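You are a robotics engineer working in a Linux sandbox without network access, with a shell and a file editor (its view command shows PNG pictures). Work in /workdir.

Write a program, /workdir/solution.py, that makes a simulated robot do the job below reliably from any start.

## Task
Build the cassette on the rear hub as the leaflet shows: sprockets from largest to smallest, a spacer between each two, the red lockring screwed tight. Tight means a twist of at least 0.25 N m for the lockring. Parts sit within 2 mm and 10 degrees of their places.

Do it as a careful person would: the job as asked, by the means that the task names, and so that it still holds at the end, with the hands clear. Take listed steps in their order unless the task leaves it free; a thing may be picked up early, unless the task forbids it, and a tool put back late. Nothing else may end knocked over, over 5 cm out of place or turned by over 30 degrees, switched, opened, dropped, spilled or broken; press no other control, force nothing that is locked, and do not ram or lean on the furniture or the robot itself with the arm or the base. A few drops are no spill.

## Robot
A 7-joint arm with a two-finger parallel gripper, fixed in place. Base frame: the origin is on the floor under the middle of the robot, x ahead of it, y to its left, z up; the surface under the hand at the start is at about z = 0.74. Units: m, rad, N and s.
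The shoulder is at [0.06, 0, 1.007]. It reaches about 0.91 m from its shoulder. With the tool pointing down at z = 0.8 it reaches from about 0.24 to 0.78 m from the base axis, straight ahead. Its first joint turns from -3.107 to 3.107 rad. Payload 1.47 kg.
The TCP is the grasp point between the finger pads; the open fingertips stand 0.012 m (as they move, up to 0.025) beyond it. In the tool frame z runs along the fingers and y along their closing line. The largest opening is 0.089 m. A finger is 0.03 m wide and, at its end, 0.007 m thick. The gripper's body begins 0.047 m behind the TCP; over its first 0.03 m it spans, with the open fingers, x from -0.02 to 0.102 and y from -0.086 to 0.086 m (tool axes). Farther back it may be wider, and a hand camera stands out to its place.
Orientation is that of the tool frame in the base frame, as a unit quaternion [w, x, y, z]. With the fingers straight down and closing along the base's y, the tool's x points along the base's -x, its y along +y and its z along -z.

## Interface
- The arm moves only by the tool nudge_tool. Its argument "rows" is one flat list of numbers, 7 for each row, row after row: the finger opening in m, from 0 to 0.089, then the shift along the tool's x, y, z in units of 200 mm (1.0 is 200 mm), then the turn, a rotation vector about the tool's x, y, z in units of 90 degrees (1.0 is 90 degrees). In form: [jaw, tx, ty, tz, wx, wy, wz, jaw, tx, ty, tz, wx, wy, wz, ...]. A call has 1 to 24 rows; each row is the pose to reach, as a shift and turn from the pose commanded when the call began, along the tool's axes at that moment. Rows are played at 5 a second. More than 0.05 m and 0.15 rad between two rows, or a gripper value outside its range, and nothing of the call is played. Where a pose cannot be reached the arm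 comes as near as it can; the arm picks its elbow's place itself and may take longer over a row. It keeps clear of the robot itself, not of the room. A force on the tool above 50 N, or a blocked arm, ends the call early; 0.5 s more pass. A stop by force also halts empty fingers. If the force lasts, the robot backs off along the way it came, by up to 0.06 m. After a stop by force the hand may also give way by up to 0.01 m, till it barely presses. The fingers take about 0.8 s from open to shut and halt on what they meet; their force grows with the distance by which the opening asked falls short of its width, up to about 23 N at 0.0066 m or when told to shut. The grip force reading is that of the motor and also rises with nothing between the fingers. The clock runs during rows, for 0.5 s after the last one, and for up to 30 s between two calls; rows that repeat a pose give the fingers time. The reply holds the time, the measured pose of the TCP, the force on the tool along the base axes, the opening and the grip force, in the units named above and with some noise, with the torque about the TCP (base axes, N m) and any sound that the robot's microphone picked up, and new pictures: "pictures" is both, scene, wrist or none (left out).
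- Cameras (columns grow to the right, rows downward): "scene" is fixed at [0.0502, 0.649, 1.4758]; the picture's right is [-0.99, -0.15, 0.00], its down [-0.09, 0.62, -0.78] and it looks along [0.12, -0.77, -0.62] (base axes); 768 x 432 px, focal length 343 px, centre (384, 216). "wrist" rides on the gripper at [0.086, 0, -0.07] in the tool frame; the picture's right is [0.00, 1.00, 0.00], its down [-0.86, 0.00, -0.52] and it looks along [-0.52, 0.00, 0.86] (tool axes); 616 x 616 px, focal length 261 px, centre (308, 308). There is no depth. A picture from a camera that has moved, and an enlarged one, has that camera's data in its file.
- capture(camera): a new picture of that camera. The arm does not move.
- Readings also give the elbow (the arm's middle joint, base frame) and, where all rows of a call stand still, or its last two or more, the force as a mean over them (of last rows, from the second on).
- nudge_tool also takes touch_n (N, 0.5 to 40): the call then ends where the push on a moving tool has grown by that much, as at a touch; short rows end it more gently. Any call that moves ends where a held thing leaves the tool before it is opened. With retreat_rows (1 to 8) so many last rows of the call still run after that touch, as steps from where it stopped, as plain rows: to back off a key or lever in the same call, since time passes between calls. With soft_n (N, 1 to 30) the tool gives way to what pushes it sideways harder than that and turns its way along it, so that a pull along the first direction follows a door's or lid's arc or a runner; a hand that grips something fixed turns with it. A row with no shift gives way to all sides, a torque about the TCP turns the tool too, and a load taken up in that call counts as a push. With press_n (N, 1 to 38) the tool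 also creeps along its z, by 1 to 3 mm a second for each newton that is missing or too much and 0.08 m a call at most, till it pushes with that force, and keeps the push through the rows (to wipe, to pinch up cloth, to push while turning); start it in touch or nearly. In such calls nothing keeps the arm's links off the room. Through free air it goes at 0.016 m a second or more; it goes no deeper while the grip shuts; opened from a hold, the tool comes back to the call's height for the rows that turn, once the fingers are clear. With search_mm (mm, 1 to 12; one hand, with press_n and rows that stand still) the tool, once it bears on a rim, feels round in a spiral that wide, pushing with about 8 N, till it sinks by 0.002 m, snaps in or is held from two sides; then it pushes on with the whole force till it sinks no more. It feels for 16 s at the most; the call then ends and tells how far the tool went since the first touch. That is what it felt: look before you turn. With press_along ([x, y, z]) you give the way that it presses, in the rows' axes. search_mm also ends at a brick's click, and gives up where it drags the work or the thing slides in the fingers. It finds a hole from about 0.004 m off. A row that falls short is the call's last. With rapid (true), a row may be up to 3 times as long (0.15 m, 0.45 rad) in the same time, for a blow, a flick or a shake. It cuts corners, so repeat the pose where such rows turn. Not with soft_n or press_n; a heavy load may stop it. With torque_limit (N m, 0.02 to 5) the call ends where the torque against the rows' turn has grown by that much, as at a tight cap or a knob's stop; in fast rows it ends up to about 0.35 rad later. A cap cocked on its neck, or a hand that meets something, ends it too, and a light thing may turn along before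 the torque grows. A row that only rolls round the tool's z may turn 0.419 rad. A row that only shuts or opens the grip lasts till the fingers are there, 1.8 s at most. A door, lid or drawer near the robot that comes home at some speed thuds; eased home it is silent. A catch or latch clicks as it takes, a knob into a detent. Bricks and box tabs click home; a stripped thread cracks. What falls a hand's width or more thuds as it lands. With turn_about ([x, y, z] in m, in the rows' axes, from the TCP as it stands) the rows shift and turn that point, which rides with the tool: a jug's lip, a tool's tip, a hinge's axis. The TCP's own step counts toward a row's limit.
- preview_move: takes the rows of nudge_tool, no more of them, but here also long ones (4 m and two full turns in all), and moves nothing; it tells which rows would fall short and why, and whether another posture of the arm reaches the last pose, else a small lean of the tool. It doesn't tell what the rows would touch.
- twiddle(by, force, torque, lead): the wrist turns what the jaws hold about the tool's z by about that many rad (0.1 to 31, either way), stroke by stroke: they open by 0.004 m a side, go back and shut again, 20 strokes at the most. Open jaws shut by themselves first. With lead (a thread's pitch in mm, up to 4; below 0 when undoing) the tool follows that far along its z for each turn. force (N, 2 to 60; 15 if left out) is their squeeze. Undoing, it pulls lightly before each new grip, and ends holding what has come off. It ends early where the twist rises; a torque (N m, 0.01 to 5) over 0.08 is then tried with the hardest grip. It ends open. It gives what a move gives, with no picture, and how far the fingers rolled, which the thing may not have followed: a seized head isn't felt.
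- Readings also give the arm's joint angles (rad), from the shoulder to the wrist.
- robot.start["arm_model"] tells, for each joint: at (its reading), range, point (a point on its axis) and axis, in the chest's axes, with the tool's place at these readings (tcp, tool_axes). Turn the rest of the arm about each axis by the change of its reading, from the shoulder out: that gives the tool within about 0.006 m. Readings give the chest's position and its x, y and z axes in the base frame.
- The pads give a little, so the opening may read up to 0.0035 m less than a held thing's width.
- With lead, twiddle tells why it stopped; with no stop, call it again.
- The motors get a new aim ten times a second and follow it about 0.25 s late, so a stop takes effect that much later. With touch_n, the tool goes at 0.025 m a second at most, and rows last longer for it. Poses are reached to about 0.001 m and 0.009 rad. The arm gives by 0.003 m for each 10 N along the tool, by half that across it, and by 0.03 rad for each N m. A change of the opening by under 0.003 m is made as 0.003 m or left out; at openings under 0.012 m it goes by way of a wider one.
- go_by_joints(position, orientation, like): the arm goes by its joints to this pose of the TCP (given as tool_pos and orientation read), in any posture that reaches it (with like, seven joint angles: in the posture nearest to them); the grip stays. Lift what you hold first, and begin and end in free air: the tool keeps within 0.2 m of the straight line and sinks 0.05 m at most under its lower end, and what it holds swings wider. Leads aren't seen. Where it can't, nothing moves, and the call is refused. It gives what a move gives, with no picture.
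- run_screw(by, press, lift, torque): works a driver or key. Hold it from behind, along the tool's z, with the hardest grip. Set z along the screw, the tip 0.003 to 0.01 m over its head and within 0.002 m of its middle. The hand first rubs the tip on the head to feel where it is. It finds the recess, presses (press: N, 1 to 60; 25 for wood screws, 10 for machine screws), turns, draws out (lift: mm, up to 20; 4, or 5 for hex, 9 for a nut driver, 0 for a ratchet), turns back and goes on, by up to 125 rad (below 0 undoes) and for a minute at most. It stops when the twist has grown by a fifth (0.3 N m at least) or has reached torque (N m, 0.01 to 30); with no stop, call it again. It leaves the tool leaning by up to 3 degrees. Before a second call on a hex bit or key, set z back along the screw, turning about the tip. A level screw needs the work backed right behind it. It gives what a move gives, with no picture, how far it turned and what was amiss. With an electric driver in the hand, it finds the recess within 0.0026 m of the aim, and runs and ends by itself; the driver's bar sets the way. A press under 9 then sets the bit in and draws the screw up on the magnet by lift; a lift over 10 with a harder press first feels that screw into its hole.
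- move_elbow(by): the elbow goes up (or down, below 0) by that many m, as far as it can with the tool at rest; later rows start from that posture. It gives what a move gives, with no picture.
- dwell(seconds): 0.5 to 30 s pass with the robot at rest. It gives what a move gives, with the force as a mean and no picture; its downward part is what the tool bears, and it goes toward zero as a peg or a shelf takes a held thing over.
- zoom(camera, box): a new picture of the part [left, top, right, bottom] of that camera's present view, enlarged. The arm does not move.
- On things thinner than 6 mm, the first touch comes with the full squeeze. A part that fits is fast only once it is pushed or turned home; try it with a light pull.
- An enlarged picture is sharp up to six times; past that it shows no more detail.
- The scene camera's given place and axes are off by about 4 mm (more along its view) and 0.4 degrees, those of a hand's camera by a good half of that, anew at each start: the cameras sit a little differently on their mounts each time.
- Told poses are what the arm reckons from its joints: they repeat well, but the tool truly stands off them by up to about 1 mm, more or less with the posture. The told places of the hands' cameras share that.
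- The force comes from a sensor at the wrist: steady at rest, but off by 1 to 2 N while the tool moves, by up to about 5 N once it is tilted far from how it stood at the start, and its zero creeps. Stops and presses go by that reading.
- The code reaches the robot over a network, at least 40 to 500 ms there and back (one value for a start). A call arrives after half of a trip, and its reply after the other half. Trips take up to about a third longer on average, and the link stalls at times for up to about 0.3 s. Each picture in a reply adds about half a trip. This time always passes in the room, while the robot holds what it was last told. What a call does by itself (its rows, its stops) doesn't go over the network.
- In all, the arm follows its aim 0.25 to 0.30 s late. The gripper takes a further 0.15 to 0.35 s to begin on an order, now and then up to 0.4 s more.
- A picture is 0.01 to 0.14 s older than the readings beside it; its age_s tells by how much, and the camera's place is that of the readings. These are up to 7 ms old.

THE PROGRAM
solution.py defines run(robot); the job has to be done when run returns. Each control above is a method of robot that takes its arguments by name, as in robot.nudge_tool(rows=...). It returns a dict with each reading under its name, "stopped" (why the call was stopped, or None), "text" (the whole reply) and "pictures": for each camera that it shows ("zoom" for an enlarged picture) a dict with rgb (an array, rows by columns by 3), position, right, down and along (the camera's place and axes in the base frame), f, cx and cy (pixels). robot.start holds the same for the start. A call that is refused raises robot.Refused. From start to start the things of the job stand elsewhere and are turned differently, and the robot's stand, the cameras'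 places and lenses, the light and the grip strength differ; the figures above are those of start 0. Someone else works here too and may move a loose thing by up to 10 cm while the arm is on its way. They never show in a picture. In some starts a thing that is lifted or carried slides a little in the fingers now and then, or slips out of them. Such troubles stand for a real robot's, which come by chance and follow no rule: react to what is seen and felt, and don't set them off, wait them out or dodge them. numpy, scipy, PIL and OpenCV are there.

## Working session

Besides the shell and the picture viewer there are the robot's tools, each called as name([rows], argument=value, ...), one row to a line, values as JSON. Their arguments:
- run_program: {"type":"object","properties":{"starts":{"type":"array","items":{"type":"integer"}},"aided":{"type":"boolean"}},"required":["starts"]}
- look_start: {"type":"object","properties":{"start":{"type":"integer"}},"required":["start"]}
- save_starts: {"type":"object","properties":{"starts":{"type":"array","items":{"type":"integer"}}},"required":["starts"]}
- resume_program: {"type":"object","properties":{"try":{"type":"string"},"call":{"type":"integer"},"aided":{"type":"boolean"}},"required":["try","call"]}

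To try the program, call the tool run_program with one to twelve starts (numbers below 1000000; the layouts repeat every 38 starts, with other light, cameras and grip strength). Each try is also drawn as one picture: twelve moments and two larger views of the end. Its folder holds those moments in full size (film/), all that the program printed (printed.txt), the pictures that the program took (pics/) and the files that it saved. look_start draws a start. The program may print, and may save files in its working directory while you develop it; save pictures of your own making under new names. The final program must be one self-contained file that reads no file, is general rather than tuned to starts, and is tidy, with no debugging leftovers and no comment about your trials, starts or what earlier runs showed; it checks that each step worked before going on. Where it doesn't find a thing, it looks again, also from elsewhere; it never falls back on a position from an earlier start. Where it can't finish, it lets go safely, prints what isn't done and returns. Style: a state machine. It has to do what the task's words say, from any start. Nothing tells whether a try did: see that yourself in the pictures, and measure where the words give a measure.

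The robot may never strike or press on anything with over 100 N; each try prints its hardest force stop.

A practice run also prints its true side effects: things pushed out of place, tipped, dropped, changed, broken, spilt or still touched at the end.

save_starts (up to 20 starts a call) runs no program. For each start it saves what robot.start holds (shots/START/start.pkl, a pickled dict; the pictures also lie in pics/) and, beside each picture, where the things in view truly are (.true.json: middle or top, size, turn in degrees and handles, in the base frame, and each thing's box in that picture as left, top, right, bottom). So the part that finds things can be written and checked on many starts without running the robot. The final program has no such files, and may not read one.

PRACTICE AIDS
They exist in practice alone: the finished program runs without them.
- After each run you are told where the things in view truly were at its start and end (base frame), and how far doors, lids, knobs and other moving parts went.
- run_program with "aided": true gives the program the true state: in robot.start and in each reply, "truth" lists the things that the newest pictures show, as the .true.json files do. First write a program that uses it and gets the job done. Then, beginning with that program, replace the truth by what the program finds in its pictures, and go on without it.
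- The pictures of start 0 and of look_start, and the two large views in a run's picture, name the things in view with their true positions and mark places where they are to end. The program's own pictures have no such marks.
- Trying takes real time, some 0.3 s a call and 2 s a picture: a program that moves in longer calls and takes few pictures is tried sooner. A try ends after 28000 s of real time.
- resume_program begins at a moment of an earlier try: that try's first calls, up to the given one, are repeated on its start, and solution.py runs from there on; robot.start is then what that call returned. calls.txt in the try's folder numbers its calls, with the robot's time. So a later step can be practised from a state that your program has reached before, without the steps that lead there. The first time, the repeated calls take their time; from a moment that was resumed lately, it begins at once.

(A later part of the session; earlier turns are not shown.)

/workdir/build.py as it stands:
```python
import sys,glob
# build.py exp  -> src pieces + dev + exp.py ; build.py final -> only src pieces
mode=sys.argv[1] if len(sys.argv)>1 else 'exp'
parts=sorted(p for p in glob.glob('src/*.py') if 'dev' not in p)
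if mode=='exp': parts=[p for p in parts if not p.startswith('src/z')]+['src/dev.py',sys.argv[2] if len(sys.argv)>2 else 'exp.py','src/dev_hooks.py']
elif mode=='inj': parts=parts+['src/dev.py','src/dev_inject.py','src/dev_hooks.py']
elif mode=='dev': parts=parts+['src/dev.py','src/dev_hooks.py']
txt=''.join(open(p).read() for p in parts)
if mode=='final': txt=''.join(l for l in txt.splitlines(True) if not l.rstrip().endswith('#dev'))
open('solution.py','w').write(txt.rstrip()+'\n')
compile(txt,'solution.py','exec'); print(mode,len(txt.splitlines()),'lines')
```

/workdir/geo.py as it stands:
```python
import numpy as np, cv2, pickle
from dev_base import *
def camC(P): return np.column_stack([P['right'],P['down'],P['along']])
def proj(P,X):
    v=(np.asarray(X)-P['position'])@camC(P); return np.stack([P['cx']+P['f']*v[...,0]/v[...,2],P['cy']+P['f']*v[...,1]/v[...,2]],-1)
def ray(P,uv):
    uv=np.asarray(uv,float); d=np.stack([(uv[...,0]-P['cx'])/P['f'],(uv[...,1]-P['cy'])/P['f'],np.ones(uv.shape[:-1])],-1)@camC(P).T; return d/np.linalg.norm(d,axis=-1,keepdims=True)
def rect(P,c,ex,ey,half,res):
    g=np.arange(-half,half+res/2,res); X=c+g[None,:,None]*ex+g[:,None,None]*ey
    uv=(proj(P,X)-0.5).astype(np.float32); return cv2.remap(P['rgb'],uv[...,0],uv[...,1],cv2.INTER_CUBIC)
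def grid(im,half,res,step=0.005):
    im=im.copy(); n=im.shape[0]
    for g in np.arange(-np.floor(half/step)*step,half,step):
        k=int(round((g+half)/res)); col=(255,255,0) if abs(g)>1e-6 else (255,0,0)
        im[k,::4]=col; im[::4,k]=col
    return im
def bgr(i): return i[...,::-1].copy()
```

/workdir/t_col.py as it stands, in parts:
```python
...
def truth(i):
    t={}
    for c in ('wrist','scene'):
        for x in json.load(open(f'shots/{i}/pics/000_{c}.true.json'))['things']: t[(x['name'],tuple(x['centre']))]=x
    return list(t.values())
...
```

```bash
cd /workdir && sed -n 300,600p src/e_job.py; cat src/z_run.py src/dev.py src/dev_hooks.py src/dev_inject.py t7.py rep.py lib.py
```

```text
            outward = np.zeros(3) if self.spanned() else side * flat[:, 1]
            shift = 0.025 * np.sin(lean)
            depth = (0.0016 if part == LOCKRING else 0.004) - (0.015 - abs(shift)) * abs(np.sin(lean))
            tips = underside + outward * (FINGER_IN_BORE + width / 2) + flat[:, 2] * depth + tool[:, 0] * shift
            pinch = tips - tool[:, 2] * fingertip(width)
            slope = abs(flat[2, 1]) if self.spanned() else -outward[2]
            cost = abs(lean) + 3 * slope + 0.01 * abs(swing) + 0.22 * (abs(np.sin(swing)) > 0.2)
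            if self.spanned() <= (side > 0):
                yield cost, [(pinch - flat[:, 2] * 0.025, tool), (pinch, tool)], (underside - outward * 0.0083, frame)

    def pick_lying(self):
        arm, radius = self.arm, rim_radius(self.part)
        width = 2 * radius if self.spanned() else radius - FINGER_IN_BORE
        opening = min(width + (0.01 if self.spanned() else 0.009), 0.089)
        (ready, (pinch, tool)), (point, frame) = self.choose_grip(self.rim_grips(width), opening)
        self.descend(*ready, opening)
        swing = fingertip(width) - fingertip(opening)
        if arm.feel(pinch, 3.0, 0.002):
            log("!floor", (pinch - arm.aim) @ tool[:, 2] + swing)  #dev
            if np.linalg.norm(pinch - arm.aim) > 0.005 + thickness(self.part):
                raise Trouble("the fingers met something")
            arm.move(arm.aim - tool[:, 2] * max(swing - 0.001, 0.0))
        self.hold(width, point, frame)
        log("held", arm.width, width)  #dev
        arm.go(ready[0], step=0.005)
        arm.rise(TRAVEL_Z)
        return self.carry_flat

    # ------------------------------------------------------------ putting it on the hub

    def over_hub(self, height, frame=None):
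        """The pose of the tool that holds the part on the hub's axis, this high over the flange."""
        tool = (self.frame if frame is None else frame) @ self.grip[1].T
        return self.hub + UP * height - tool @ self.grip[0], tool

    def line_up(self, liking):
        """Of the part's nine ways onto the splines, takes the one in reach whose tool is liked best."""
        def worth(frame):
            position, tool = self.over_hub(AXLE_LEVEL, frame)
            return self.arm.reaches(position, tool), liking(tool)

        self.frame = max((turn(UP * (self.spline + SPLINE_PITCH * (k + 0.5))) for k in range(9)), key=worth)
        self.on_hub = True

    def held_point(self):
        return self.arm.position + self.arm.axes @ self.grip[0] - self.hub

    def shift_grip(self, shift):
        """Notes that the held part lies off by this much from where it was thought to be."""
        self.grip = self.grip[0] + self.arm.aim_axes.T @ shift, self.grip[1]

    def lower_to(self, height, push):
        """Lowers the held part along the hub until it touches, and tells how high it is then."""
        self.arm.feel(self.over_hub(height)[0], push)
        log("lowered", self.held_point()[2], height)  #dev
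        return self.held_point()[2]

    def centre_on_axle(self, level, angles):
        """Touches the axle with the held part's bore in three directions and corrects the grip.
        Tells whether the touches gave a clear answer."""
        arm, play = self.arm, bore_radius(self.part) - AXLE_RADIUS
        arm.go(*self.over_hub(level), step=0.005)
        for _ in range(3):
            touches = []
            for angle in angles:
                felt = arm.feel(arm.aim + 0.026 * heading(angle), 1.5, 0.0012)
                touches.append(self.held_point()[:2])
                arm.go(*self.over_hub(level), step=0.005)
                if not felt:
                    log("!axle not felt")  #dev
                    return False
            fit = least_squares(lambda v: np.r_[np.linalg.norm(touches - v[:2], axis=1) - v[2],
                                                0.5 * (v[2] - play)], [0.0, 0.0, play], x_scale=0.001)
            log("felt", np.round(-arm.aim_axes.T @ np.r_[fit.x[:2], 0.0] * 1000, 1), fit.x[2], abs(fit.fun).max())  #dev
            if abs(fit.fun).max() < 0.001:
                self.shift_grip(-np.r_[fit.x[:2], 0.0])
                arm.go(*self.over_hub(level), step=0.005)
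                if np.linalg.norm(fit.x[:2]) < 0.005 and abs(fit.fun).max() < 0.0006:
                    return True
        return False

    def carry_edgewise(self):
        """Turns a pinched sprocket level and lowers its bore round the axle."""
        arm = self.arm
        self.line_up(lambda tool: tool[:, 2] @ heading(self.approach))
        arm.travel(*self.over_hub(CARRY_Z - self.hub[2]))
        for slide in ([0, 0, 0], [0, 0, 0.013], [0.012, 0, -0.006], [-0.024, 0, 0]):
            self.shift_grip(arm.aim_axes @ slide)
            arm.go(*self.over_hub(AXLE_TOP + 0.008))
            if self.lower_to(AXLE_LEVEL, 2.0) < AXLE_LEVEL + 0.0015:
                return self.fit_edgewise
            log("on the axle")  #dev
            arm.go(*self.over_hub(AXLE_TOP + 0.008))
        raise Trouble("its bore does not find the axle")

    def fit_edgewise(self):
        """Lowers a pinched sprocket as far as the finger under it allows, and lets it slide on."""
        arm = self.arm
        release = max(0.026, self.top - SPACER_THICK + FINGER_BULK + SPROCKET_THICK)
        angles = bearing(-arm.aim_axes[:, 2]) + np.array([-80, 0, 80]) * DEG
        for _ in range(3):
            if not self.centre_on_axle(AXLE_LEVEL, angles):
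                raise Trouble("the axle is not felt in its bore")
            if self.lower_to(release, 4.0) < max(THREAD_TOP - 0.001, release + 0.001):
                break
        arm.jaw, arm.holding = 0.010, None
        arm.move(arm.aim + UP * 0.003, rest=True)
        arm.go(arm.aim - arm.aim_axes[:, 2] * 0.05, step=0.008)
        arm.go(at_height(arm.aim, 1.0))
        return self.press_home

    def carry_flat(self):
        """Brings a part that is held by its edges over the hub and lowers it round the axle."""
        arm, out = self.arm, self.arm.outward(self.hub)
        self.line_up(lambda tool: tool[:, 0] @ heading(self.approach) + 3 * tool[:, 2] @ out)
        arm.hover(*self.over_hub(AXLE_LEVEL))
        arm.go(*self.over_hub(AXLE_TOP + 0.012))
        if self.lower_to(AXLE_LEVEL - 0.0015, 2.0) > AXLE_TOP - 0.001:
            raise Trouble("its bore does not find the axle")
        return self.fit_flat

    def fit_flat(self):
        arm, level = self.arm, max(AXLE_LEVEL - 0.0015, self.held_point()[2] - 0.0005)
        for _ in range(2):
            centred = self.spanned() and self.centre_on_axle(level, self.approach + np.array([0, 120, 240]) * DEG)
            if self.lower_to(self.top, 2.5) < THREAD_TOP - 0.0015 or not centred:
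                break
        arm.set_jaw(min(arm.width + (0.012 if self.spanned() else 0.005), 0.089))
        arm.rise(self.hub[2] + AXLE_TOP + 0.032)
        return self.press_home

    # ------------------------------------------------------------ working it home

    def feel_top(self, swing=0.0, firm=False):
        """Sets both fingertips on the stack, beside the splines, and tells its height.
        A firm touch also twists a sprocket, so that it drops into the splines."""
        arm, tool = self.arm, turn(UP * swing) @ self.hub_tool
        arm.jaw = 0.046 if self.part in TEETH else 0.038
        tips = self.hub + UP * (fingertip(arm.jaw) + self.bias)
        if np.linalg.norm((arm.aim - self.hub)[:2]) > 0.01 or arm.aim_axes[:, 0] @ tool[:, 0] < -0.5:
            arm.rise(TRAVEL_Z)
            arm.hover(self.hub, tool)
        arm.go(tips + UP * (AXLE_TOP + 0.007), tool)
        arm.feel(tips + UP * (self.top - 0.005), 4.5 if firm else 3.0, 0.0012)
        if firm and self.part in TEETH:
            arm.press(7.0, 1.25 * SPLINE_PITCH)
        top = arm.position[2] - tips[2]
        arm.rise(tips[2] + AXLE_TOP + 0.007)
        return top

    def push_inwards(self):
        """Pushes a part that lies askew on the hub's top towards the middle, from four sides."""
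        arm, radius = self.arm, rim_radius(self.part)
        below = self.top + self.bias - (SPACER_THICK if self.part in TEETH else 0.0)
        middle = self.hub + UP * max(below + 0.0012, THREAD_TOP - 0.35 * radius)
        arm.jaw = 0.0
        arm.rise(TRAVEL_Z - 0.02)
        for swing, side in product((0, np.pi / 2), (1, -1)):
            x, y, _ = (turn(UP * swing) @ self.hub_tool).T
            beside, tool = arm.hand_down(middle + side * y * (radius + 0.023), x, 0.0, UP * fingertip(0.0))
            above = at_height(beside, TRAVEL_Z - 0.02)
            arm.go(above, arm.leaned(above, tool))
            if arm.move(beside, tool, 0.004, touch_n=2.0):
                arm.feel(beside - side * y * 0.018, 3.0, 0.0015)
                log("pushed", (arm.position - middle) @ y * side - radius)  #dev
                arm.go(beside)
            arm.rise(TRAVEL_Z - 0.02)

    def press_home(self):
        """Presses the part down, and works it in until the stack has the height that it should."""
        home = self.top + thickness(self.part)
        low, high = home - 0.002, home + (0.001 if self.done else 0.0016)
        if self.part == LOCKRING:
            high = THREAD_TOP + LOCKRING_THICK - 0.001
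        top = home
        for swing in np.array([0, 90, 45, 0, 70, 20, 90]) * DEG:
            earlier, top = top, self.feel_top(swing, firm=top > high)
            log("pressed", top - home, top)  #dev
            if low < top < high:
                self.bias += 0.0 if self.done else top - home
                return self.screw_lockring if self.part == LOCKRING else self.part_done
            snap(self.arm, self.hub + UP * 0.03, "not home")  #dev
            if max(earlier, top) < low:
                self.on_hub = False
                self.arm.rise(TRAVEL_Z)
                return self.search
            if top > THREAD_TOP + thickness(self.part) - 0.001:
                self.push_inwards()
        raise Trouble("it does not go home")

    def part_done(self):
        self.arm.rise(TRAVEL_Z)
        self.top += thickness(self.part)
        self.done, self.setbacks, self.on_hub = self.done + 1, 0, False
        return self.next_part

    # ------------------------------------------------------------ the lockring

    def take_lockring(self):
        """Sets the open fingers round the lockring, just over the smallest sprocket."""
        arm = self.arm
        arm.jaw = 2 * RING_OUTER + 0.016
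        arm.rise(TRAVEL_Z)
        arm.hover(self.hub, self.hub_tool)
        place = self.hub + UP * (self.top + self.bias + 0.0045 + fingertip(2 * RING_OUTER))
        arm.go(place + UP * 0.02)
        if arm.feel(place, 4.0, 0.004):
            raise Trouble("the fingers met something")

    def screw_lockring(self):
        arm = self.arm
        for _ in range(3):
            self.take_lockring()
            arm.read(self.robot.twiddle(by=14, force=20, torque=0.35, lead=1.0))
            log("twiddle", arm.reply["stopped"], arm.reply["fingers rolled"], arm.position - self.hub)  #dev
            arm.resync(0, 0)
            if arm.reply["stopped"]:
                break
        return self.prove_lockring

    def prove_lockring(self):
        """Turns the lockring on until the fingers ride over its flats; reads the twist and the height."""
        arm = self.arm
        self.take_lockring()
        zero, twists = arm.rest()[1][2], []
        arm.set_jaw(0.0)
        for _ in range(20):
            arm.move(arm.aim, arm.aim_axes @ turn(UP * 0.035), rest=True)
            twists.append(arm.torque[2] - zero)
        log("twists", np.round(twists, 2), arm.reply["grip_force"])  #dev
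        arm.set_jaw(2 * RING_OUTER + 0.01)
        arm.rise(self.hub[2] + AXLE_TOP + 0.032)
        if sorted(twists)[-2] < TIGHT + 0.03:
            raise Trouble("it is not tight")
        top = self.feel_top()
        log("lockring top", top - self.top)  #dev
        if top > self.top + LOCKRING_THICK + 0.0018:
            return self.loosen_lockring
        return self.part_done

    def loosen_lockring(self):
        """Undoes a lockring that has gone tight before it is down."""
        self.take_lockring()
        self.arm.read(self.robot.twiddle(by=-8, force=20, torque=0.8, lead=-1.0))
        self.arm.resync(0, 0)
        raise Trouble("it went on askew")

    # ------------------------------------------------------------ when a step fails

    def after(self, trouble):
        """The state that follows a failed step."""
        print(f"{name_of(self.part)}: {trouble}")
        self.setbacks += 1
        if self.setbacks > SETBACKS + 3:
            return None
        return self.put_back if self.arm.holding else self.back_off

    def put_back(self):
        """Sets the held part down where it was taken."""
        arm, (pinch, tool) = self.arm, self.taken
        arm.rise(CARRY_Z)
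        above = at_height(pinch, CARRY_Z)
        arm.travel(above, arm.leaned(above, tool))
        self.on_hub = False
        if arm.move(pinch + UP * 0.03, tool, 0.005, touch_n=3.0):
            arm.feel(pinch, 3.0, 0.003)
        return self.back_off

    def back_off(self):
        """Lets go and takes the hand clear."""
        arm = self.arm
        arm.set_jaw(min(arm.width + 0.01, 0.089))
        if arm.aim[2] < TRAVEL_Z - 0.02:
            arm.go(arm.aim - arm.aim_axes[:, 2] * 0.05, step=0.01)
        arm.rise(TRAVEL_Z + 0.025)
        self.rack_seen = False
        return self.next_part if self.setbacks <= SETBACKS else None

    def report(self):
        missing = ", ".join(map(name_of, STACK[self.done:]))
        print(f"Not done: {missing}." if missing else "The cassette is built and its lockring is tight.")


def run(robot):
    job = Cassette(robot)
    state = job.begin
    while state:
        try:
            state = state()
        except (Trouble, robot.Refused) as trouble:
            log("TROUBLE", state.__name__, trouble, job.arm.position, job.arm.reply["t"])  #dev
            state = job.after(trouble)
    job.report()


import pickle
np.set_printoptions(precision=4,suppress=True,linewidth=170)
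SHOTS=[]; LOG=open('log.txt','w'); CALLS=[0]; SNAP=True
def log(*a): print('[%d]'%CALLS[0],*[round(float(x),4) if isinstance(x,float) else x for x in a],file=LOG,flush=True)
def keep(v,tag,**kw):
    SHOTS.append(dict(tag=tag,pic=dict(v.picture),**kw)); return v
def keep_all(views,tag,job,place,floors): SHOTS.append(dict(tag=tag+'set',call=CALLS[0],n=len(views),part=job.part,place=place,floors=floors,hub=job.hub,mount=job.arm.mount))
def snap(arm,point,tag):
    if SNAP: keep(arm.zoom(point,0.14),tag); log('snap',tag)
class Spy:
    """dev"""
    def __init__(s,r): s.r=r; s.start=r.start; s.Refused=r.Refused; s.f=open('trace.txt','w')
    def __getattr__(s,n):
        def call(**kw):
            CALLS[0]+=1
            try: r=getattr(s.r,n)(**kw)
            except Exception as e: print(CALLS[0],n,'REFUSED',e,file=s.f,flush=True); raise
            rows=kw.get('rows'); o={k:v for k,v in kw.items() if k not in('rows','like','orientation','position','box')}
            print(CALLS[0],n,o,(len(rows)//7,np.round(np.array(rows[-7:])*[1e3,200,200,200,90,90,90],1).tolist()) if rows else '','->',r.get('t'),r.get('tool_pos'),'F',r.get('mean force',r.get('wrist_force')),'T',r.get('wrist_torque'),'w',r.get('gripper_width'),'J',r.get('joint angles') if n=='go_by_joints' else '',r.get('stopped') or '',r.get('sound') or r.get('sounds') or r.get('heard') or '',file=s.f,flush=True)
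            for k,p in r.get('pictures',{}).items(): SHOTS.append(dict(tag=n,call=CALLS[0],pic=dict(p)))
            return r
        return call
def truth(robot,name=''):
    r=robot.capture(camera='wrist'); T=r.get('truth',[])
    return [(t['name'][:12],t['centre'],t['yaw'],t['tilt']) for t in T if name in t['name']]
_run=run
def run(robot):
    import traceback
    try: _run(Spy(robot))
    except Exception as e: log('EXC',[(f.name,f.lineno) for f in traceback.extract_tb(e.__traceback__)][2:],repr(e)); print('EXC',repr(e))
    finally: pickle.dump(SHOTS,open('shots.pkl','wb'))

# injected drops
RNG=np.random.default_rng(); PLAN={}; RATE=(0.6,0.45); LAST=12
def _drop(arm):
    arm.set_jaw(min(arm.width+.012,.089)); arm.set_jaw(0.0); log('!DROP',PLAN['u'],arm.position); PLAN['u']=None
    raise Trouble('it slipped out of the fingers (test)')
_hold=Cassette.hold
def hold(self,*a):
    _hold(self,*a); first=PLAN.get('done')!=self.done; PLAN['done']=self.done
    PLAN['u']=RNG.uniform(.05,2.15) if first and RNG.random()<RATE[self.part not in TEETH] else None
Cassette.hold=hold
_rise=Arm.rise
def rise(self,z):
    u=PLAN.get('u')
    if self.holding and u is not None and u<=1: _rise(self,self.aim[2]+u*(z-self.aim[2])); _drop(self)
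    _rise(self,z)
Arm.rise=rise
_travel=Arm.travel
def travel(self,p,t,halves=True):
    u=PLAN.get('u')
    if self.holding and u is not None and halves:
        j=self.linkage.posture(p,t)
        if u<2 and j is not None: p,t=self.linkage.forward(self.joints+(u-1)*(j-self.joints))[:2]
        _travel(self,p,t,False); _drop(self)
    _travel(self,p,t,halves)
Arm.travel=travel
exec(open('lib.py').read()); import t_col
LOGS=[]
def log(*a): LOGS.append(a)
NAMES={'twenty-e':28,'twenty-f':24,'twenty-o':21,'eighteen':18,'sixteen ':16,'fourteen':14}
for i in range(38):
    class R: start=pickle.load(open(f'shots/{i}/start.pkl','rb'))
    J=Cassette(R); T=t_col.truth(i); sc=View(R.start['pictures']['scene'])
    S={NAMES[t['name'][:8]]:t for t in T if 'tooth' in t['name']}; G=[t for t in T if t['name'] in('sprocket spacer','lockring')]
    J.rack_yaw=np.mean([t['yaw'] for t in S.values()])*DEG; J.rack=np.zeros(3); p=next(iter(S)); J.rack=np.array(S[p]['centre'])-J.slot(p)
    J.board=np.mean([t['centre'] for t in G],0); J.rails=G[0]['yaw']*DEG
    feet=find_red_feet(sc,np.array([.45,0,0]),.9); mid=(J.rack+J.board)/2; f=min(feet,key=lambda f:np.linalg.norm((f-mid)[:2]))
    J.hub=np.array([round((f[0]-.01)/.05)*.05+.01,round(f[1]/.05)*.05,.852]); out=J.arm.outward(J.hub); J.spline=.17; J.approach=bearing(out)+50*DEG
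    sp=sorted([np.array(t['centre']) for t in G if 'spacer' in t['name']],key=lambda c:np.linalg.norm(c-J.hub)); o=[]; t0=time.time()
    for J.done,p in enumerate(STACK):
        J.top=SEAT+sum(map(thickness,STACK[:J.done])); LOGS.clear()
        try:
            if p in TEETH:
                J.found=J.slot(p),Rotation.from_euler('ZXZ',[J.rack_yaw,93*DEG,10*DEG]).as_matrix(); poses,(pt,fr)=J.choose_grip(J.face_grips(),NARROW_JAW); ref=-heading(J.rack_yaw)
            else:
                c=[np.array(t['centre']) for t in G if t['name']=='lockring'] if p==LOCKRING else sp[J.done//2:]
                if not c: continue
                J.found=c[0],np.eye(3); poses,(pt,fr)=J.choose_grip(J.rim_grips(.042),.052); ref=J.along_rails()
            P,tool=poses[-1]; J.grip=tool.T@(pt-P),tool.T@fr
            J.line_up((lambda t:t[:,2]@heading(J.approach)) if p in TEETH else (lambda t:t[:,0]@heading(J.approach)+3*t[:,2]@out))
            lean=np.arccos(-tool[2,2])/DEG; sw=wrap(bearing(tool[:,0])-bearing(ref))/DEG; ok=J.arm.reaches(*J.over_hub(.049))
            if lean>4 or abs(sw)>3 or LOGS[0][0]!='grip' or not ok: o.append('%s:l%.0f,s%.0f%s%s'%(str(p)[:2],lean,sw,'' if LOGS[0][0]=='grip' else ' TIGHT%.3f'%LOGS[0][1],'' if ok else ' NOHUB'))
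        except Trouble as e: o.append(f'{p} FAIL')
    if o: print(i,' '.join(o),'%.0fs'%(time.time()-t0))
import sys,glob,re
for d in sorted(glob.glob(f'runs/{sys.argv[1]}_start*'),key=lambda d:int(d.split('start')[1])):
    L=open(d+'/log.txt').read().replace('\n ',' ').splitlines(); out=[]
    for l in L:
        m=re.match(r'\[(\d+)\] (.*)',l)
        if not m: continue
        n,t=m.groups(); num=[float(x) for x in re.findall(r'-?\d+\.\d*(?:e-?\d+)?',t)]
        if t.startswith('== part'): out.append('|'+t[8:].replace('spacer','s').replace('lockring','L'))
        elif t.startswith('felt') and (max(abs(x) for x in num[:3])>2 or num[4]>.0006): out.append('slid(%.0f,%.0f,%.0f)'%tuple(num[:3]))
        elif t.startswith('lowered') and 'None' not in t and num[0]>.033 and num[0]>num[1]+.006: out.append('low%.1f'%(num[0]*1e3))
        elif t.startswith('pressed') and abs(num[0])>.0007: out.append('gap%.1f'%(num[0]*1e3))
        elif t.startswith('pinched') and num[-1]<.075: out.append('clr%.0f'%(num[-1]*1e3))
        elif t.startswith('twists'): out.append('tw%.2f/%.0fN'%(max(num[:-1]),num[-1]))
        elif t.startswith('twiddle'): out.append('twid(%s %.0f)'%(t[8:30].split()[0:4] if 'None' not in t else '',num[-4]))
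        elif t.startswith(('TROUBLE','EXC','!','on the','lockring top')): out.append(f'[{n}]'+re.sub(r'\s+',' ',t)[:int(sys.argv[2]) if len(sys.argv)>2 else 110])
    print(d.split('/')[1],' '.join(out))
import pickle,glob,sys,time
exec(''.join(open(p).read() for p in sorted(glob.glob('/workdir/src/*.py')) if 'dev' not in p and not p.startswith('/workdir/src/z')))
from mont import mont
np.set_printoptions(precision=4,suppress=True,linewidth=170)
def load(run):
    S=pickle.load(open(f'runs/{run}/shots.pkl','rb'))
    m=[x for x in S if x['tag']=='solved']
    return S,(m[0]['mount'] if m else np.zeros(6))
def rectv(v,c,ex,ey,hx,hy,res):
    X,Y=np.meshgrid(np.arange(-hx,hx,res),np.arange(hy,-hy,-res))
    return np.clip(v.warp(c+X[...,None]*ex+Y[...,None]*ey),0,255).astype(np.uint8)[...,::-1].copy()
def bgr(v): return v.picture['rgb'][...,::-1].copy()
def dots(im,px,col=(0,255,0),r=1):
    for p in np.reshape(px,(-1,2)): cv2.circle(im,(int((p[0]-.5)*16),int((p[1]-.5)*16)),int(r*16),col,-1,cv2.LINE_AA,4)
    return im
```

```bash
cd /workdir && cat t_col.py | head -30; python3 - <<'E'
import t_col
for t in t_col.truth(14): print(t['name'],t['centre'],t.get('yaw'))
E
ls shots/14 shots/14/pics; ls runs | tr '\n' ' '; grep -h "hub\|survey" runs/*_start14/log.txt | head
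```

```text
from geo import *; from mont import mont
import json
def truth(i):
    t={}
    for c in ('wrist','scene'):
        for x in json.load(open(f'shots/{i}/pics/000_{c}.true.json'))['things']: t[(x['name'],tuple(x['centre']))]=x
    return list(t.values())
if __name__=='__main__':
  ims=[]
  for i in range(38):
    T=truth(i); d=pickle.load(open(f'shots/{i}/start.pkl','rb'))
    S=[x for x in T if 'tooth' in x['name']]; c=np.mean([x['centre'] for x in S],0); yaw=np.mean([x['yaw'] for x in S])
    loc={x['name'].split()[0]:np.round((Rz(-np.radians(yaw))@(np.array(x['centre'])-c))[:2]*1000).astype(int).tolist()+[x['tilt']] for x in S}
    Rg=[x for x in T if x['name'] in('sprocket spacer','lockring')]; c=np.mean([x['centre'] for x in Rg],0); yaw=np.mean([x['yaw'] for x in Rg])
    if i%6==0: print(i,loc.values(),[np.round((Rz(-np.radians(yaw))@(np.array(x['centre'])-c))[:2]*1000).astype(int).tolist() for x in Rg])
    if i in (7,8,21,22,30,14):
      for cam in ('wrist','scene'):
        P=d['pictures'][cam]; im=rect(P,np.array([0.45,0,0.748]),np.array([0,-1.,0]),np.array([-1.,0,0]),0.85,0.004)[85:340]
        ims.append(bgr(im))
  mont(ims,4,'v/m1.png')
twenty-eight tooth sprocket [0.527, 0.427, 0.806] -105.0
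sprocket spacer [0.53, 0.221, 0.759] -89.0
twenty-four tooth sprocket [0.559, 0.548, 0.798] -105.0
sprocket spacer [0.531, 0.146, 0.759] -89.0
twenty-one tooth sprocket [0.511, 0.56, 0.793] -105.0
sprocket spacer [0.531, 0.071, 0.759] -89.0
eighteen tooth sprocket [0.48, 0.439, 0.787] -105.0
sprocket spacer [0.606, 0.222, 0.759] -89.0
sixteen tooth sprocket [0.433, 0.452, 0.783] -105.0
sprocket spacer [0.607, 0.147, 0.759] -89.0
fourteen tooth sprocket [0.465, 0.573, 0.779] -105.0
lockring [0.608, 0.072, 0.761] -89.0
shots/14:
pics
start.pkl

shots/14/pics:
000_scene.json
000_scene.png
000_scene.true.json
000_wrist.json
000_wrist.png
000_wrist.true.json
003_start0 004_start0 005_start0 006_start0 007_start0 008_start0 009_start0 010_start1 010_start13 010_start14 010_start16 010_start21 010_start22 010_start30 010_start8 011_start1 011_start16 011_start21 011_start8 012_start1 013_start0 013_start1 013_start8 014_start8 015_start1 016_start8 017_start0 017_start8 018_start0 019_start0 019_start8 020_start8 021_start8 022_start0 023_start2 024_start0 024_start2 024_start4 025_start2 026_start2 027_start2 028_start2 029_start2 030_start10 030_start13 030_start22 030_start24 030_start3 030_start30 030_start4 030_start8 031_start13 032_start24 033_start0 033_start12 033_start21 033_start5 033_start9 034_start13 034_start24 034_start3 034_start8 035_start39 035_start44 035_start45 035_start49 035_start53 035_start55 035_start56 035_start57 grep: runs/*_start14/log.txt: No such file or directory
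```

look_start(start=14)

```text
t: 0.0
tool_pos: [0.2619, 0.4248, 1.1745]
orientation: [0.0, 0.001, 1.0, 0.001]
wrist_force: [0.0, 0.0, 0.0]
wrist_torque: [0.0, 0.0, 0.0]
gripper_width: 0.0888
grip_force: 0.0
joint angles: [1.091, 0.045, 0.037, 1.388, -0.002, 1.709, -2.012]
elbow: [0.089, 0.0589, 1.297]
chest position: [-0.0, -0.0001, 1.0072]
chest axes: [[1.0, 0.0004, 0.0], [-0.0004, 1.0, 0.0], [0.0, 0.0, 1.0]]
pictures: runs/036_start14/pics/000_scene.png, runs/036_start14/pics/000_wrist.png
```

View /workdir/runs/036_start14/pics/000_scene.png

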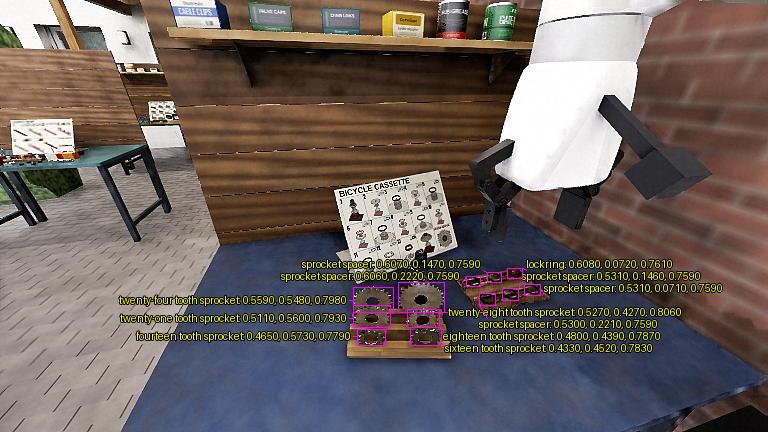

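View /workdir/runs/036_start14/pics/000_wrist.png

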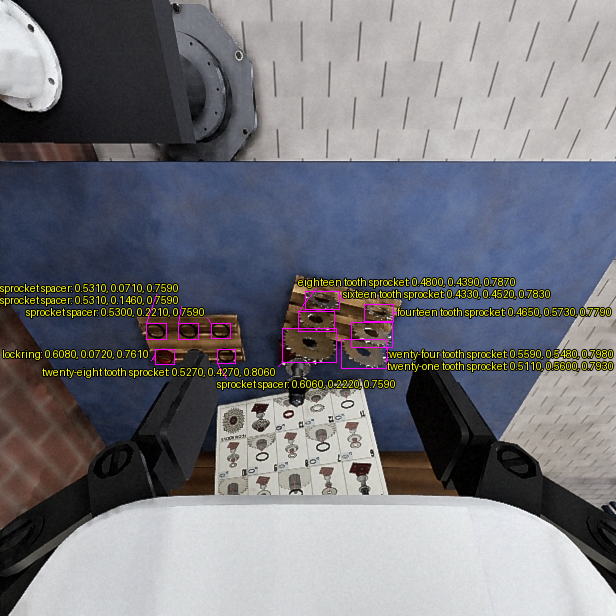

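```bash
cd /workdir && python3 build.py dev
```

```text
dev 1353 lines
```

run_program(starts=[52,42])

```text
start 52: the program ran to its end; ended at 1010 s after 413 calls; force stops 0; side effects: none; picture: runs/037_start52/film.png
truly, at the start (base frame, m): twenty-eight tooth sprocket middle [0.527, 0.427, 0.806], turned -105.0 degrees; sprocket spacer middle [0.53, 0.221, 0.759], turned -89.0 degrees; twenty-four tooth sprocket middle [0.559, 0.548, 0.798], turned -105.0 degrees; sprocket spacer middle [0.531, 0.146, 0.759], turned -89.0 degrees; twenty-one tooth sprocket middle [0.511, 0.56, 0.793], turned -105.0 degrees; sprocket spacer middle [0.531, 0.071, 0.759], turned -89.0 degrees; eighteen tooth sprocket middle [0.48, 0.439, 0.787], turned -105.0 degrees; sprocket spacer middle [0.606, 0.222, 0.759], turned -89.0 degrees; sixteen tooth sprocket middle [0.433, 0.452, 0.783], turned -105.0 degrees; sprocket spacer middle [0.607, 0.147, 0.759], turned -89.0 degrees; fourteen tooth sprocket middle [0.465, 0.573, 0.779], turned -105.0 degrees; lockring middle [0.608, 0.072, 0.761], turned -89.0 degrees; spacer board middle [0.569, 0.147, 0.748], turned -89.0 degrees
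truly, at the end (base frame, m): twenty-eight tooth sprocket middle [0.61, 0.4, 0.859], turned -171.0 degrees; twenty-four tooth sprocket middle [0.61, 0.4, 0.864], turned -170.0 degrees; twenty-one tooth sprocket middle [0.61, 0.401, 0.87], turned -170.0 degrees; eighteen tooth sprocket middle [0.61, 0.401, 0.875], turned -169.0 degrees; sixteen tooth sprocket middle [0.61, 0.401, 0.881], turned -169.0 degrees; fourteen tooth sprocket middle [0.61, 0.4, 0.886], turned -172.0 degrees; lockring middle [0.61, 0.4, 0.892], turned 55.0 degrees; sprocket rack middle [0.496, 0.497, 0.751], turned -105.0 degrees; leaflet middle [0.849, 0.389, 0.873], turned -74.0 degrees; spacer board middle [0.569, 0.147, 0.748], turned -89.0 degrees
The cassette is built and its lockring is tight.

start 42: the program ran to its end; ended at 3297 s after 1642 calls; force stops 0; side effects: cs spacer3 on the floor; picture: runs/037_start42/film.png
truly, at the start (base frame, m): twenty-eight tooth sprocket middle [0.725, -0.084, 0.806], turned -109.0 degrees; sprocket spacer middle [0.485, -0.336, 0.759], turned -61.0 degrees; twenty-four tooth sprocket middle [0.766, 0.034, 0.798], turned -109.0 degrees; sprocket spacer middle [0.521, -0.402, 0.759], turned -61.0 degrees; twenty-one tooth sprocket middle [0.719, 0.051, 0.793], turned -109.0 degrees; sprocket spacer middle [0.557, -0.468, 0.759], turned -61.0 degrees; eighteen tooth sprocket middle [0.679, -0.068, 0.787], turned -109.0 degrees; sprocket spacer middle [0.551, -0.3, 0.759], turned -61.0 degrees; sixteen tooth sprocket middle [0.633, -0.052, 0.783], turned -109.0 degrees; sprocket spacer middle [0.587, -0.365, 0.759], turned -61.0 degrees; fourteen tooth sprocket middle [0.674, 0.066, 0.779], turned -109.0 degrees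; lockring middle [0.624, -0.431, 0.761], turned -61.0 degrees
truly, at the end (base frame, m): twenty-eight tooth sprocket middle [0.66, -0.25, 0.859], turned 111.0 degrees; sprocket spacer middle [0.484, -0.335, 0.759], turned -61.0 degrees; twenty-four tooth sprocket middle [0.766, 0.034, 0.798], turned -110.0 degrees; sprocket spacer middle [0.52, -0.401, 0.759], turned -61.0 degrees; twenty-one tooth sprocket middle [0.719, 0.051, 0.793], turned -110.0 degrees; sprocket spacer middle [0.557, -0.467, 0.759], turned -61.0 degrees; eighteen tooth sprocket middle [0.678, -0.068, 0.787], turned -110.0 degrees; sixteen tooth sprocket middle [0.633, -0.052, 0.783], turned -109.0 degrees; sprocket spacer middle [0.587, -0.364, 0.759], turned -61.0 degrees; fourteen tooth sprocket middle [0.674, 0.066, 0.779], turned -109.0 degrees; lockring middle [0.66, -0.25, 0.895], turned 27.0 degrees; spacer board middle [0.554, -0.383, 0.748], turned -61.0 degrees; sprocket rack middle [0.699, -0.011, 0.751], turned -109.0 degrees; leaflet middle [0.949, -0.308, 0.873], turned -98.0 degrees
spacer: it slipped out of the fingers
spacer: it does not go home
spacer: it does not go home
spacer: it does not go home
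spacer: it does not go home
spacer: it does not go home
spacer: it does not go home
spacer: it does not go home
spacer: it does not go home
Not done: spacer, 24-tooth sprocket, spacer, 21-tooth sprocket, spacer, 18-tooth sprocket, spacer, 16-tooth sprocket, spacer, 14-tooth sprocket, lockring.
```

```bash
cd /workdir && python3 rep.py 037 | cut -c1-2500; sed -n 1,50p runs/037_start42/log.txt | cut -c1-220
```

```text
037_start42 |28 gap1.4 |s [59]!floor 0.0039 [64]TROUBLE carry_flat it slipped out of the fingers [ 0.6291 -0.2703 0.9779] 124.9 gap-3.6 gap-3.7 [85]!glimpse spacer [ 0.6214 -0.4291 0.7626] 0.5813 [91]!close spacer [ 0.6221 -0.43 0.7635] 10.6885 0.4958 slid(-6,9,-1) slid(12,-1,3) slid(8,-0,2) low46.5 gap35.8 gap35.6 gap35.6 gap35.8 gap35.7 gap35.8 gap35.8 [310]TROUBLE press_home it does not go home [ 0.6398 -0.2116 0.9554] 623.4 gap35.6 gap35.5 gap35.8 gap35.8 gap35.9 gap35.7 gap35.3 [500]TROUBLE press_home it does not go home [ 0.6386 -0.2115 0.9552] 1005.9 gap35.6 gap35.5 gap35.6 gap35.7 gap35.7 gap35.8 gap35.7 [690]TROUBLE press_home it does not go home [ 0.6392 -0.2114 0.9551] 1387.3 gap35.7 gap35.4 gap35.5 gap35.5 gap35.6 gap35.7 gap35.6 [880]TROUBLE press_home it does not go home [ 0.6397 -0.212 0.9548] 1768.2 gap35.7 gap35.7 gap35.5 gap35.7 gap35.7 gap35.6 gap35.5 [1070]TROUBLE press_home it does not go home [ 0.6391 -0.2118 0.9554] 2149.1 gap35.8 gap35.5 gap35.6 gap35.7 gap35.7 gap35.6 gap35.6 [1260]TROUBLE press_home it does not go home [ 0.6391 -0.2122 0.9549] 2529.9 gap35.8 gap35.7 gap35.6 gap35.7 gap35.8 gap35.6 gap35.6 [1450]TROUBLE press_home it does not go home [ 0.6394 -0.2119 0.955 ] 2912.1 gap35.8 gap35.8 gap35.7 gap35.7 gap35.7 gap35.6 gap35.9 [1640]TROUBLE press_home it does not go home [ 0.6392 -0.212 0.9548] 3294.1
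037_start52 |28 |s |24 |s |21 |s |18 |s |16 |s |14 |L gap3.5 twid( 14) twid(['the', 'twist', 'at', 'the'] 5) tw0.50/26N [412]lockring top 0.0088
[5] survey [ 0.556 -0.386  0.75 ] [ 0.7   -0.014  0.75 ] 5 1
[17] hub [ 0.6599 -0.2506  0.8507] 10.0156 [-0.0012 -0.0023  0.0008 -0.0112  0.0021 -0.0013] 0.0001 6
[17] == part 28
[19] rack [ 0.7   -0.014  0.75 ] 4.3982
[21] sprocket [ 0.7239 -0.0848  0.8063] [-0.0033  0.0038 -0.0002] -2.7829 0.4283
[21] grip [ 0.0459 -0.0157 -0.9988] 71.1099 0.0286
[33] lowered 0.049 0.049
[40] felt [0.8 0.  0.6] 0.0126 0.0003
[43] lowered 0.0255 0.026
[52] pressed 0.0014 0.0092
[53] == part spacer
[55] ring [array([ 0.5505, -0.2994,  0.7588])] [ 0.5513 -0.3009  0.7588]
[55] grip [ 0.  0. -1.] -138.0 0.0125
[59] !floor 0.0039
[61] held 0.0413 0.042
[64] TROUBLE carry_flat it slipped out of the fingers [ 0.6291 -0.2703  0.9779] 124.9
[72] pressed -0.0036 0.0078
[73] snap not home
[78] pressed -0.0037 0.0077
[79] snap not home
[85] !glimpse spacer [ 0.6214 -0.4291  0.7626] 0.5813
[91] !close spacer [ 0.6221 -0.43    0.7635] 10.6885 0.4958
[91] grip [ 0.0207 -0.0155 -0.9997] -63.0151 0.0388
[96] held 0.0413 0.042
[101] lowered 0.0485 0.0475
[108] felt [-6.4  8.9 -1.4] 0.0129 0.0017
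[114] felt [12.5 -1.4  2.7] 0.0121 0.0011
[120] felt [ 7.5 -0.3  1.6] 0.0087 0.002
[121] lowered 0.0465 0.0078
[126] pressed 0.0358 0.0472
[127] snap not home
[131] pushed 0.0127
[136] pushed 0.0136
[141] pushed 0.0121
[146] pushed 0.0131
[153] pressed 0.0356 0.047
[154] snap not home
[158] pushed 0.0128
[163] pushed 0.0135
[168] pushed 0.012
[173] pushed 0.0128
[180] pressed 0.0356 0.047
[181] snap not home
[185] pushed 0.0128
[190] pushed 0.0135
[195] pushed 0.0123
[200] pushed 0.0128
[207] pressed 0.0358 0.0472
[208] snap not home
[212] pushed 0.0128
```

View /workdir/runs/037_start42/film.png

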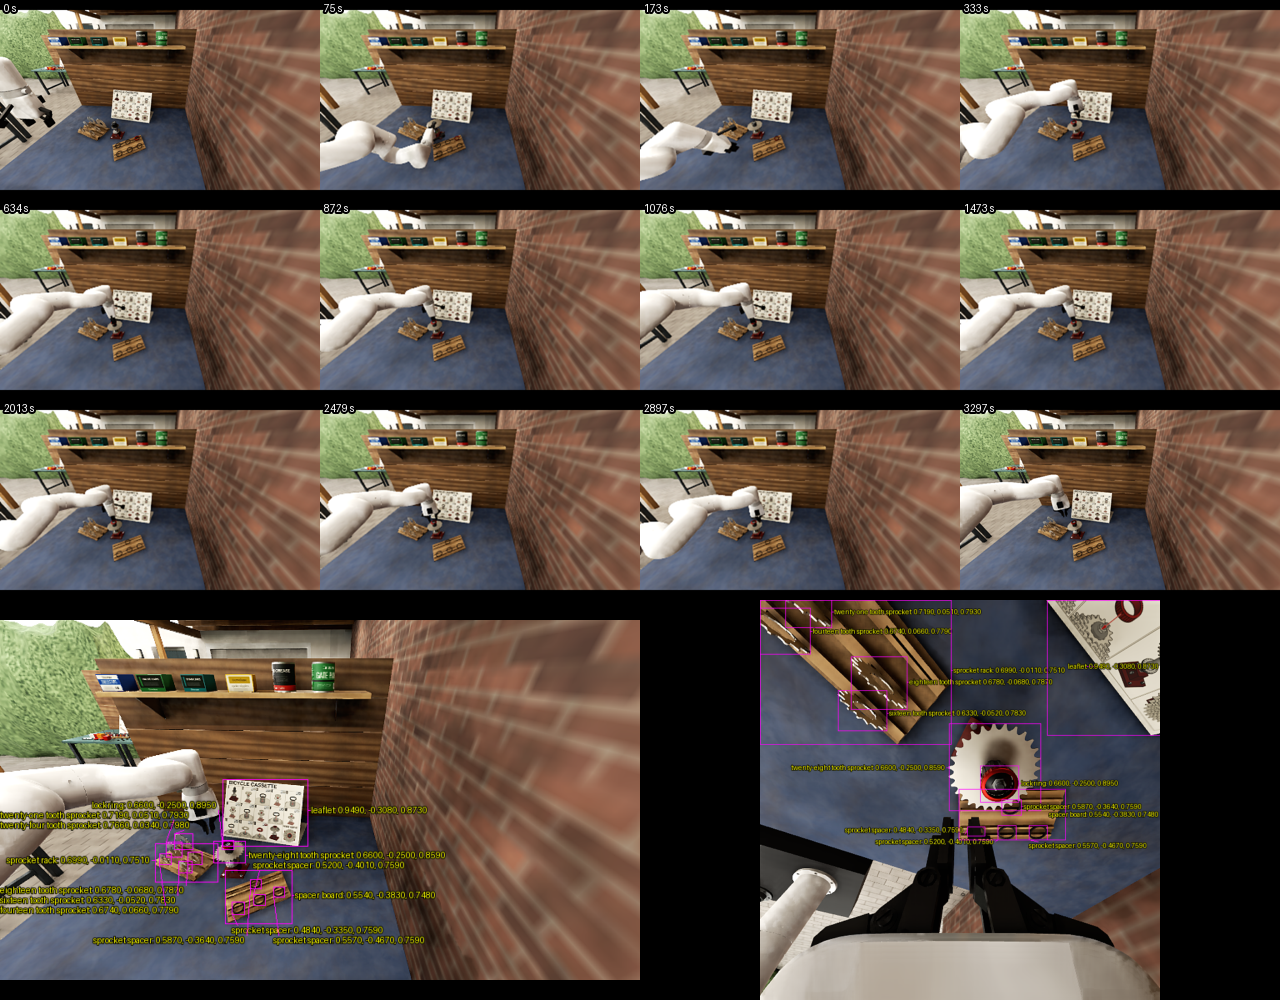

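```bash
cd /workdir && sed -n 55,66p runs/037_start42/trace.txt | cut -c1-420; ls runs/037_start42; grep -n "^6[2-5]\b" runs/037_start42/calls.txt | cut -c1-400
```

```text
55 zoom {'camera': 'wrist'}  -> None None F None T None w None J   
56 go_by_joints {}  -> 105.1 [0.5507, -0.2996, 0.9749] F [-0.2, -0.1, 0.1] T [0.01, -0.04, 0.0] w 0.046 J [-0.543, 0.354, -0.007, 1.557, 0.002, 1.234, 1.855]  
57 nudge_tool {} (4, [52.0, 0.0, 0.0, 75.0, 0.0, 0.0, 0.0]) -> 106.6 [0.5507, -0.2998, 0.8995] F [-0.04, -0.14, -0.07] T [0.01, 0.03, 0.01] w 0.0519 J   
58 nudge_tool {'touch_n': 3.0} (20, [52.0, 0.0, 0.0, 98.3, 0.0, 0.0, 0.0]) -> 111.2 [0.5504, -0.2995, 0.802] F [-0.1, -0.2, 0.0] T [0.02, -0.03, 0.02] w 0.0519 J   
59 nudge_tool {'touch_n': 3.0} (13, [52.0, 0.0, 0.0, 25.0, 0.0, 0.0, 0.0]) -> 114.8 [0.5507, -0.2998, 0.7792] F [-0.6, 0.0, 1.1] T [0.01, -0.06, 0.01] w 0.0519 J  stopped in row 13: the force on the tool changed by as much as was asked; the commanded pose now lies on the row's line, as far along as the tool got 
60 nudge_tool {} (1, [52.0, 0.0, 0.0, -0.4, 0.0, 0.0, 0.0]) -> 115.7 [0.5507, -0.2998, 0.7792] F [-0.5, 0.2, 0.9] T [0.0, -0.04, 0.01] w 0.0519 J   
61 nudge_tool {} (3, [0.0, 0.0, 0.0, 0.0, 0.0, 0.0, 0.0]) -> 117.5 [0.5505, -0.2996, 0.7807] F [-0.21, -0.17, 1.94] T [0.04, 0.03, 0.0] w 0.0413 J   
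62 nudge_tool {} (7, [0.0, 0.0, 0.0, -22.1, 0.0, 0.0, 0.0]) -> 119.6 [0.5502, -0.2992, 0.8015] F [-0.38, -0.03, 0.26] T [0.03, -0.05, 0.0] w 0.0413 J   
63 nudge_tool {} (9, [0.0, 0.0, 0.0, -173.3, 0.0, 0.0, 0.0]) -> 122.1 [0.5506, -0.2996, 0.9748] F [-0.38, 0.09, 0.48] T [0.02, -0.04, 0.01] w 0.0413 J   
64 go_by_joints {}  -> 124.9 [0.6291, -0.2703, 0.9779] F [-0.2, 0.3, 0.4] T [0.01, -0.03, 0.01] w 0.0062 J [-0.445, 0.572, 0.003, 1.22, -0.002, 1.349, 0.175] the held thing left the tool; the commanded pose is now the measured one thud
65 nudge_tool {} (3, [16.2, 0.0, 0.0, 0.0, 0.0, 0.0, 0.0]) -> 126.5 [0.6287, -0.2708, 0.9782] F [-0.4, 0.04, 0.32] T [-0.02, -0.04, 0.01] w 0.016 J   thud, thud
66 nudge_tool {} (3, [16.2, -0.0, 0.0, -22.1, 0.0, 0.0, 0.0]) -> 127.8 [0.6285, -0.2708, 1.0002] F [-0.31, 0.11, 0.57] T [-0.01, -0.04, 0.01] w 0.016 J   
calls.txt
film
film.png
log.txt
pics
printed.txt
shots.pkl
solution.py
trace.txt
62:62 122.1 s nudge_tool
63:63 124.9 s go_by_joints
64:64 126.5 s nudge_tool
65:65 127.8 s nudge_tool
```

```bash
cd /workdir && grep -l "left the tool\|slipped" runs/0[23]*/trace.txt runs/0[23]*/log.txt 2>/dev/null; grep -h "left the tool" runs/0[23]*/trace.txt | cut -c1-330; echo; grep -c . runs/037_start52/trace.txt; grep "floor\|held\|grip" runs/037_start52/log.txt
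```

```text
runs/023_start2/trace.txt
runs/024_start0/trace.txt
runs/030_start10/trace.txt
runs/033_start21/trace.txt
runs/034_start24/trace.txt
runs/037_start42/trace.txt
runs/030_start10/log.txt
runs/037_start42/log.txt
282 nudge_tool {} (10, [0.0, 0.0, -0.4, -178.9, 0.0, 0.0, 0.0]) -> 585.9 [0.5951, 0.2441, 0.9702] F [-0.2, -0.1, -0.1] T [0.01, -0.03, 0.0] w 0.0 J  stopped in row 6: the held thing left the tool; the commanded pose is now the measured one
303 go_by_joints {}  -> 719.8 [0.6335, -0.1471, 1.0104] F [-1.8, -6.3, 0.0] T [0.05, -0.08, 0.08] w 0.0 J [-0.667, 0.611, -0.005, 1.522, 1.269, 1.693, -0.599] the held thing left the tool; the commanded pose is now the measured one
140 nudge_tool {} (9, [0.0, 0.0, 8.4, -167.8, 0.0, 0.0, 0.0]) -> 338.8 [0.6771, 0.1948, 1.0305] F [-0.11, 0.42, 0.26] T [-0.06, 0.01, 0.0] w 0.0 J  stopped in row 9: the held thing left the tool; the commanded pose is now the measured one
88 nudge_tool {} (3, [0.0, 0.0, 0.0, 0.0, 0.0, 0.0, 0.0]) -> 162.9 [0.2977, 0.497, 0.8337] F [-0.15, 1.13, 5.56] T [-0.01, -0.01, -0.05] w 0.0048 J  stopped in row 3: the held thing left the tool; the commanded pose is now the measured one
270 nudge_tool {} (4, [38.0, 0.0, 0.0, -32.4, 0.0, 0.0, 0.0]) -> 594.8 [0.6598, -0.1003, 0.9312] F [-0.1, 0.0, -0.2] T [0.0, 0.0, 0.03] w 0.0404 J  stopped in row 3: the held thing left the tool; the commanded pose is now the measured one 
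64 go_by_joints {}  -> 124.9 [0.6291, -0.2703, 0.9779] F [-0.2, 0.3, 0.4] T [0.01, -0.03, 0.01] w 0.0062 J [-0.445, 0.572, 0.003, 1.22, -0.002, 1.349, 0.175] the held thing left the tool; the commanded pose is now the measured one thud

413
[21] grip [ 0.0411 -0.0107 -0.9991] 75.4174 0.0201
[53] grip [ 0.  0. -1.] -90.0 0.0327
[58] held 0.0413 0.042
[82] grip [ 0.0699  0.0896 -0.9935] 75.3509 0.0205
[113] grip [ 0.  0. -1.] -90.0 0.0327
[118] held 0.0413 0.042
[142] grip [ 0.052   0.0403 -0.9978] 75.2216 0.0323
[172] grip [ 0.  0. -1.] -90.0 0.0327
[177] held 0.0413 0.042
[201] grip [ 0.0416 -0.0111 -0.9991] 75.0446 0.0235
[231] grip [ 0.  0. -1.] -90.0 0.0327
[236] held 0.0413 0.042
[259] grip [-0.0042  0.0011 -1.    ] 75.1131 0.0683
[289] grip [ 0.  0. -1.] -90.0 0.0327
[294] held 0.0413 0.042
[317] grip [-0.0032  0.0009 -1.    ] 75.07 0.0782
[347] grip [ 0.  0. -1.] -90.0 0.0351
[352] held 0.0409 0.042
```

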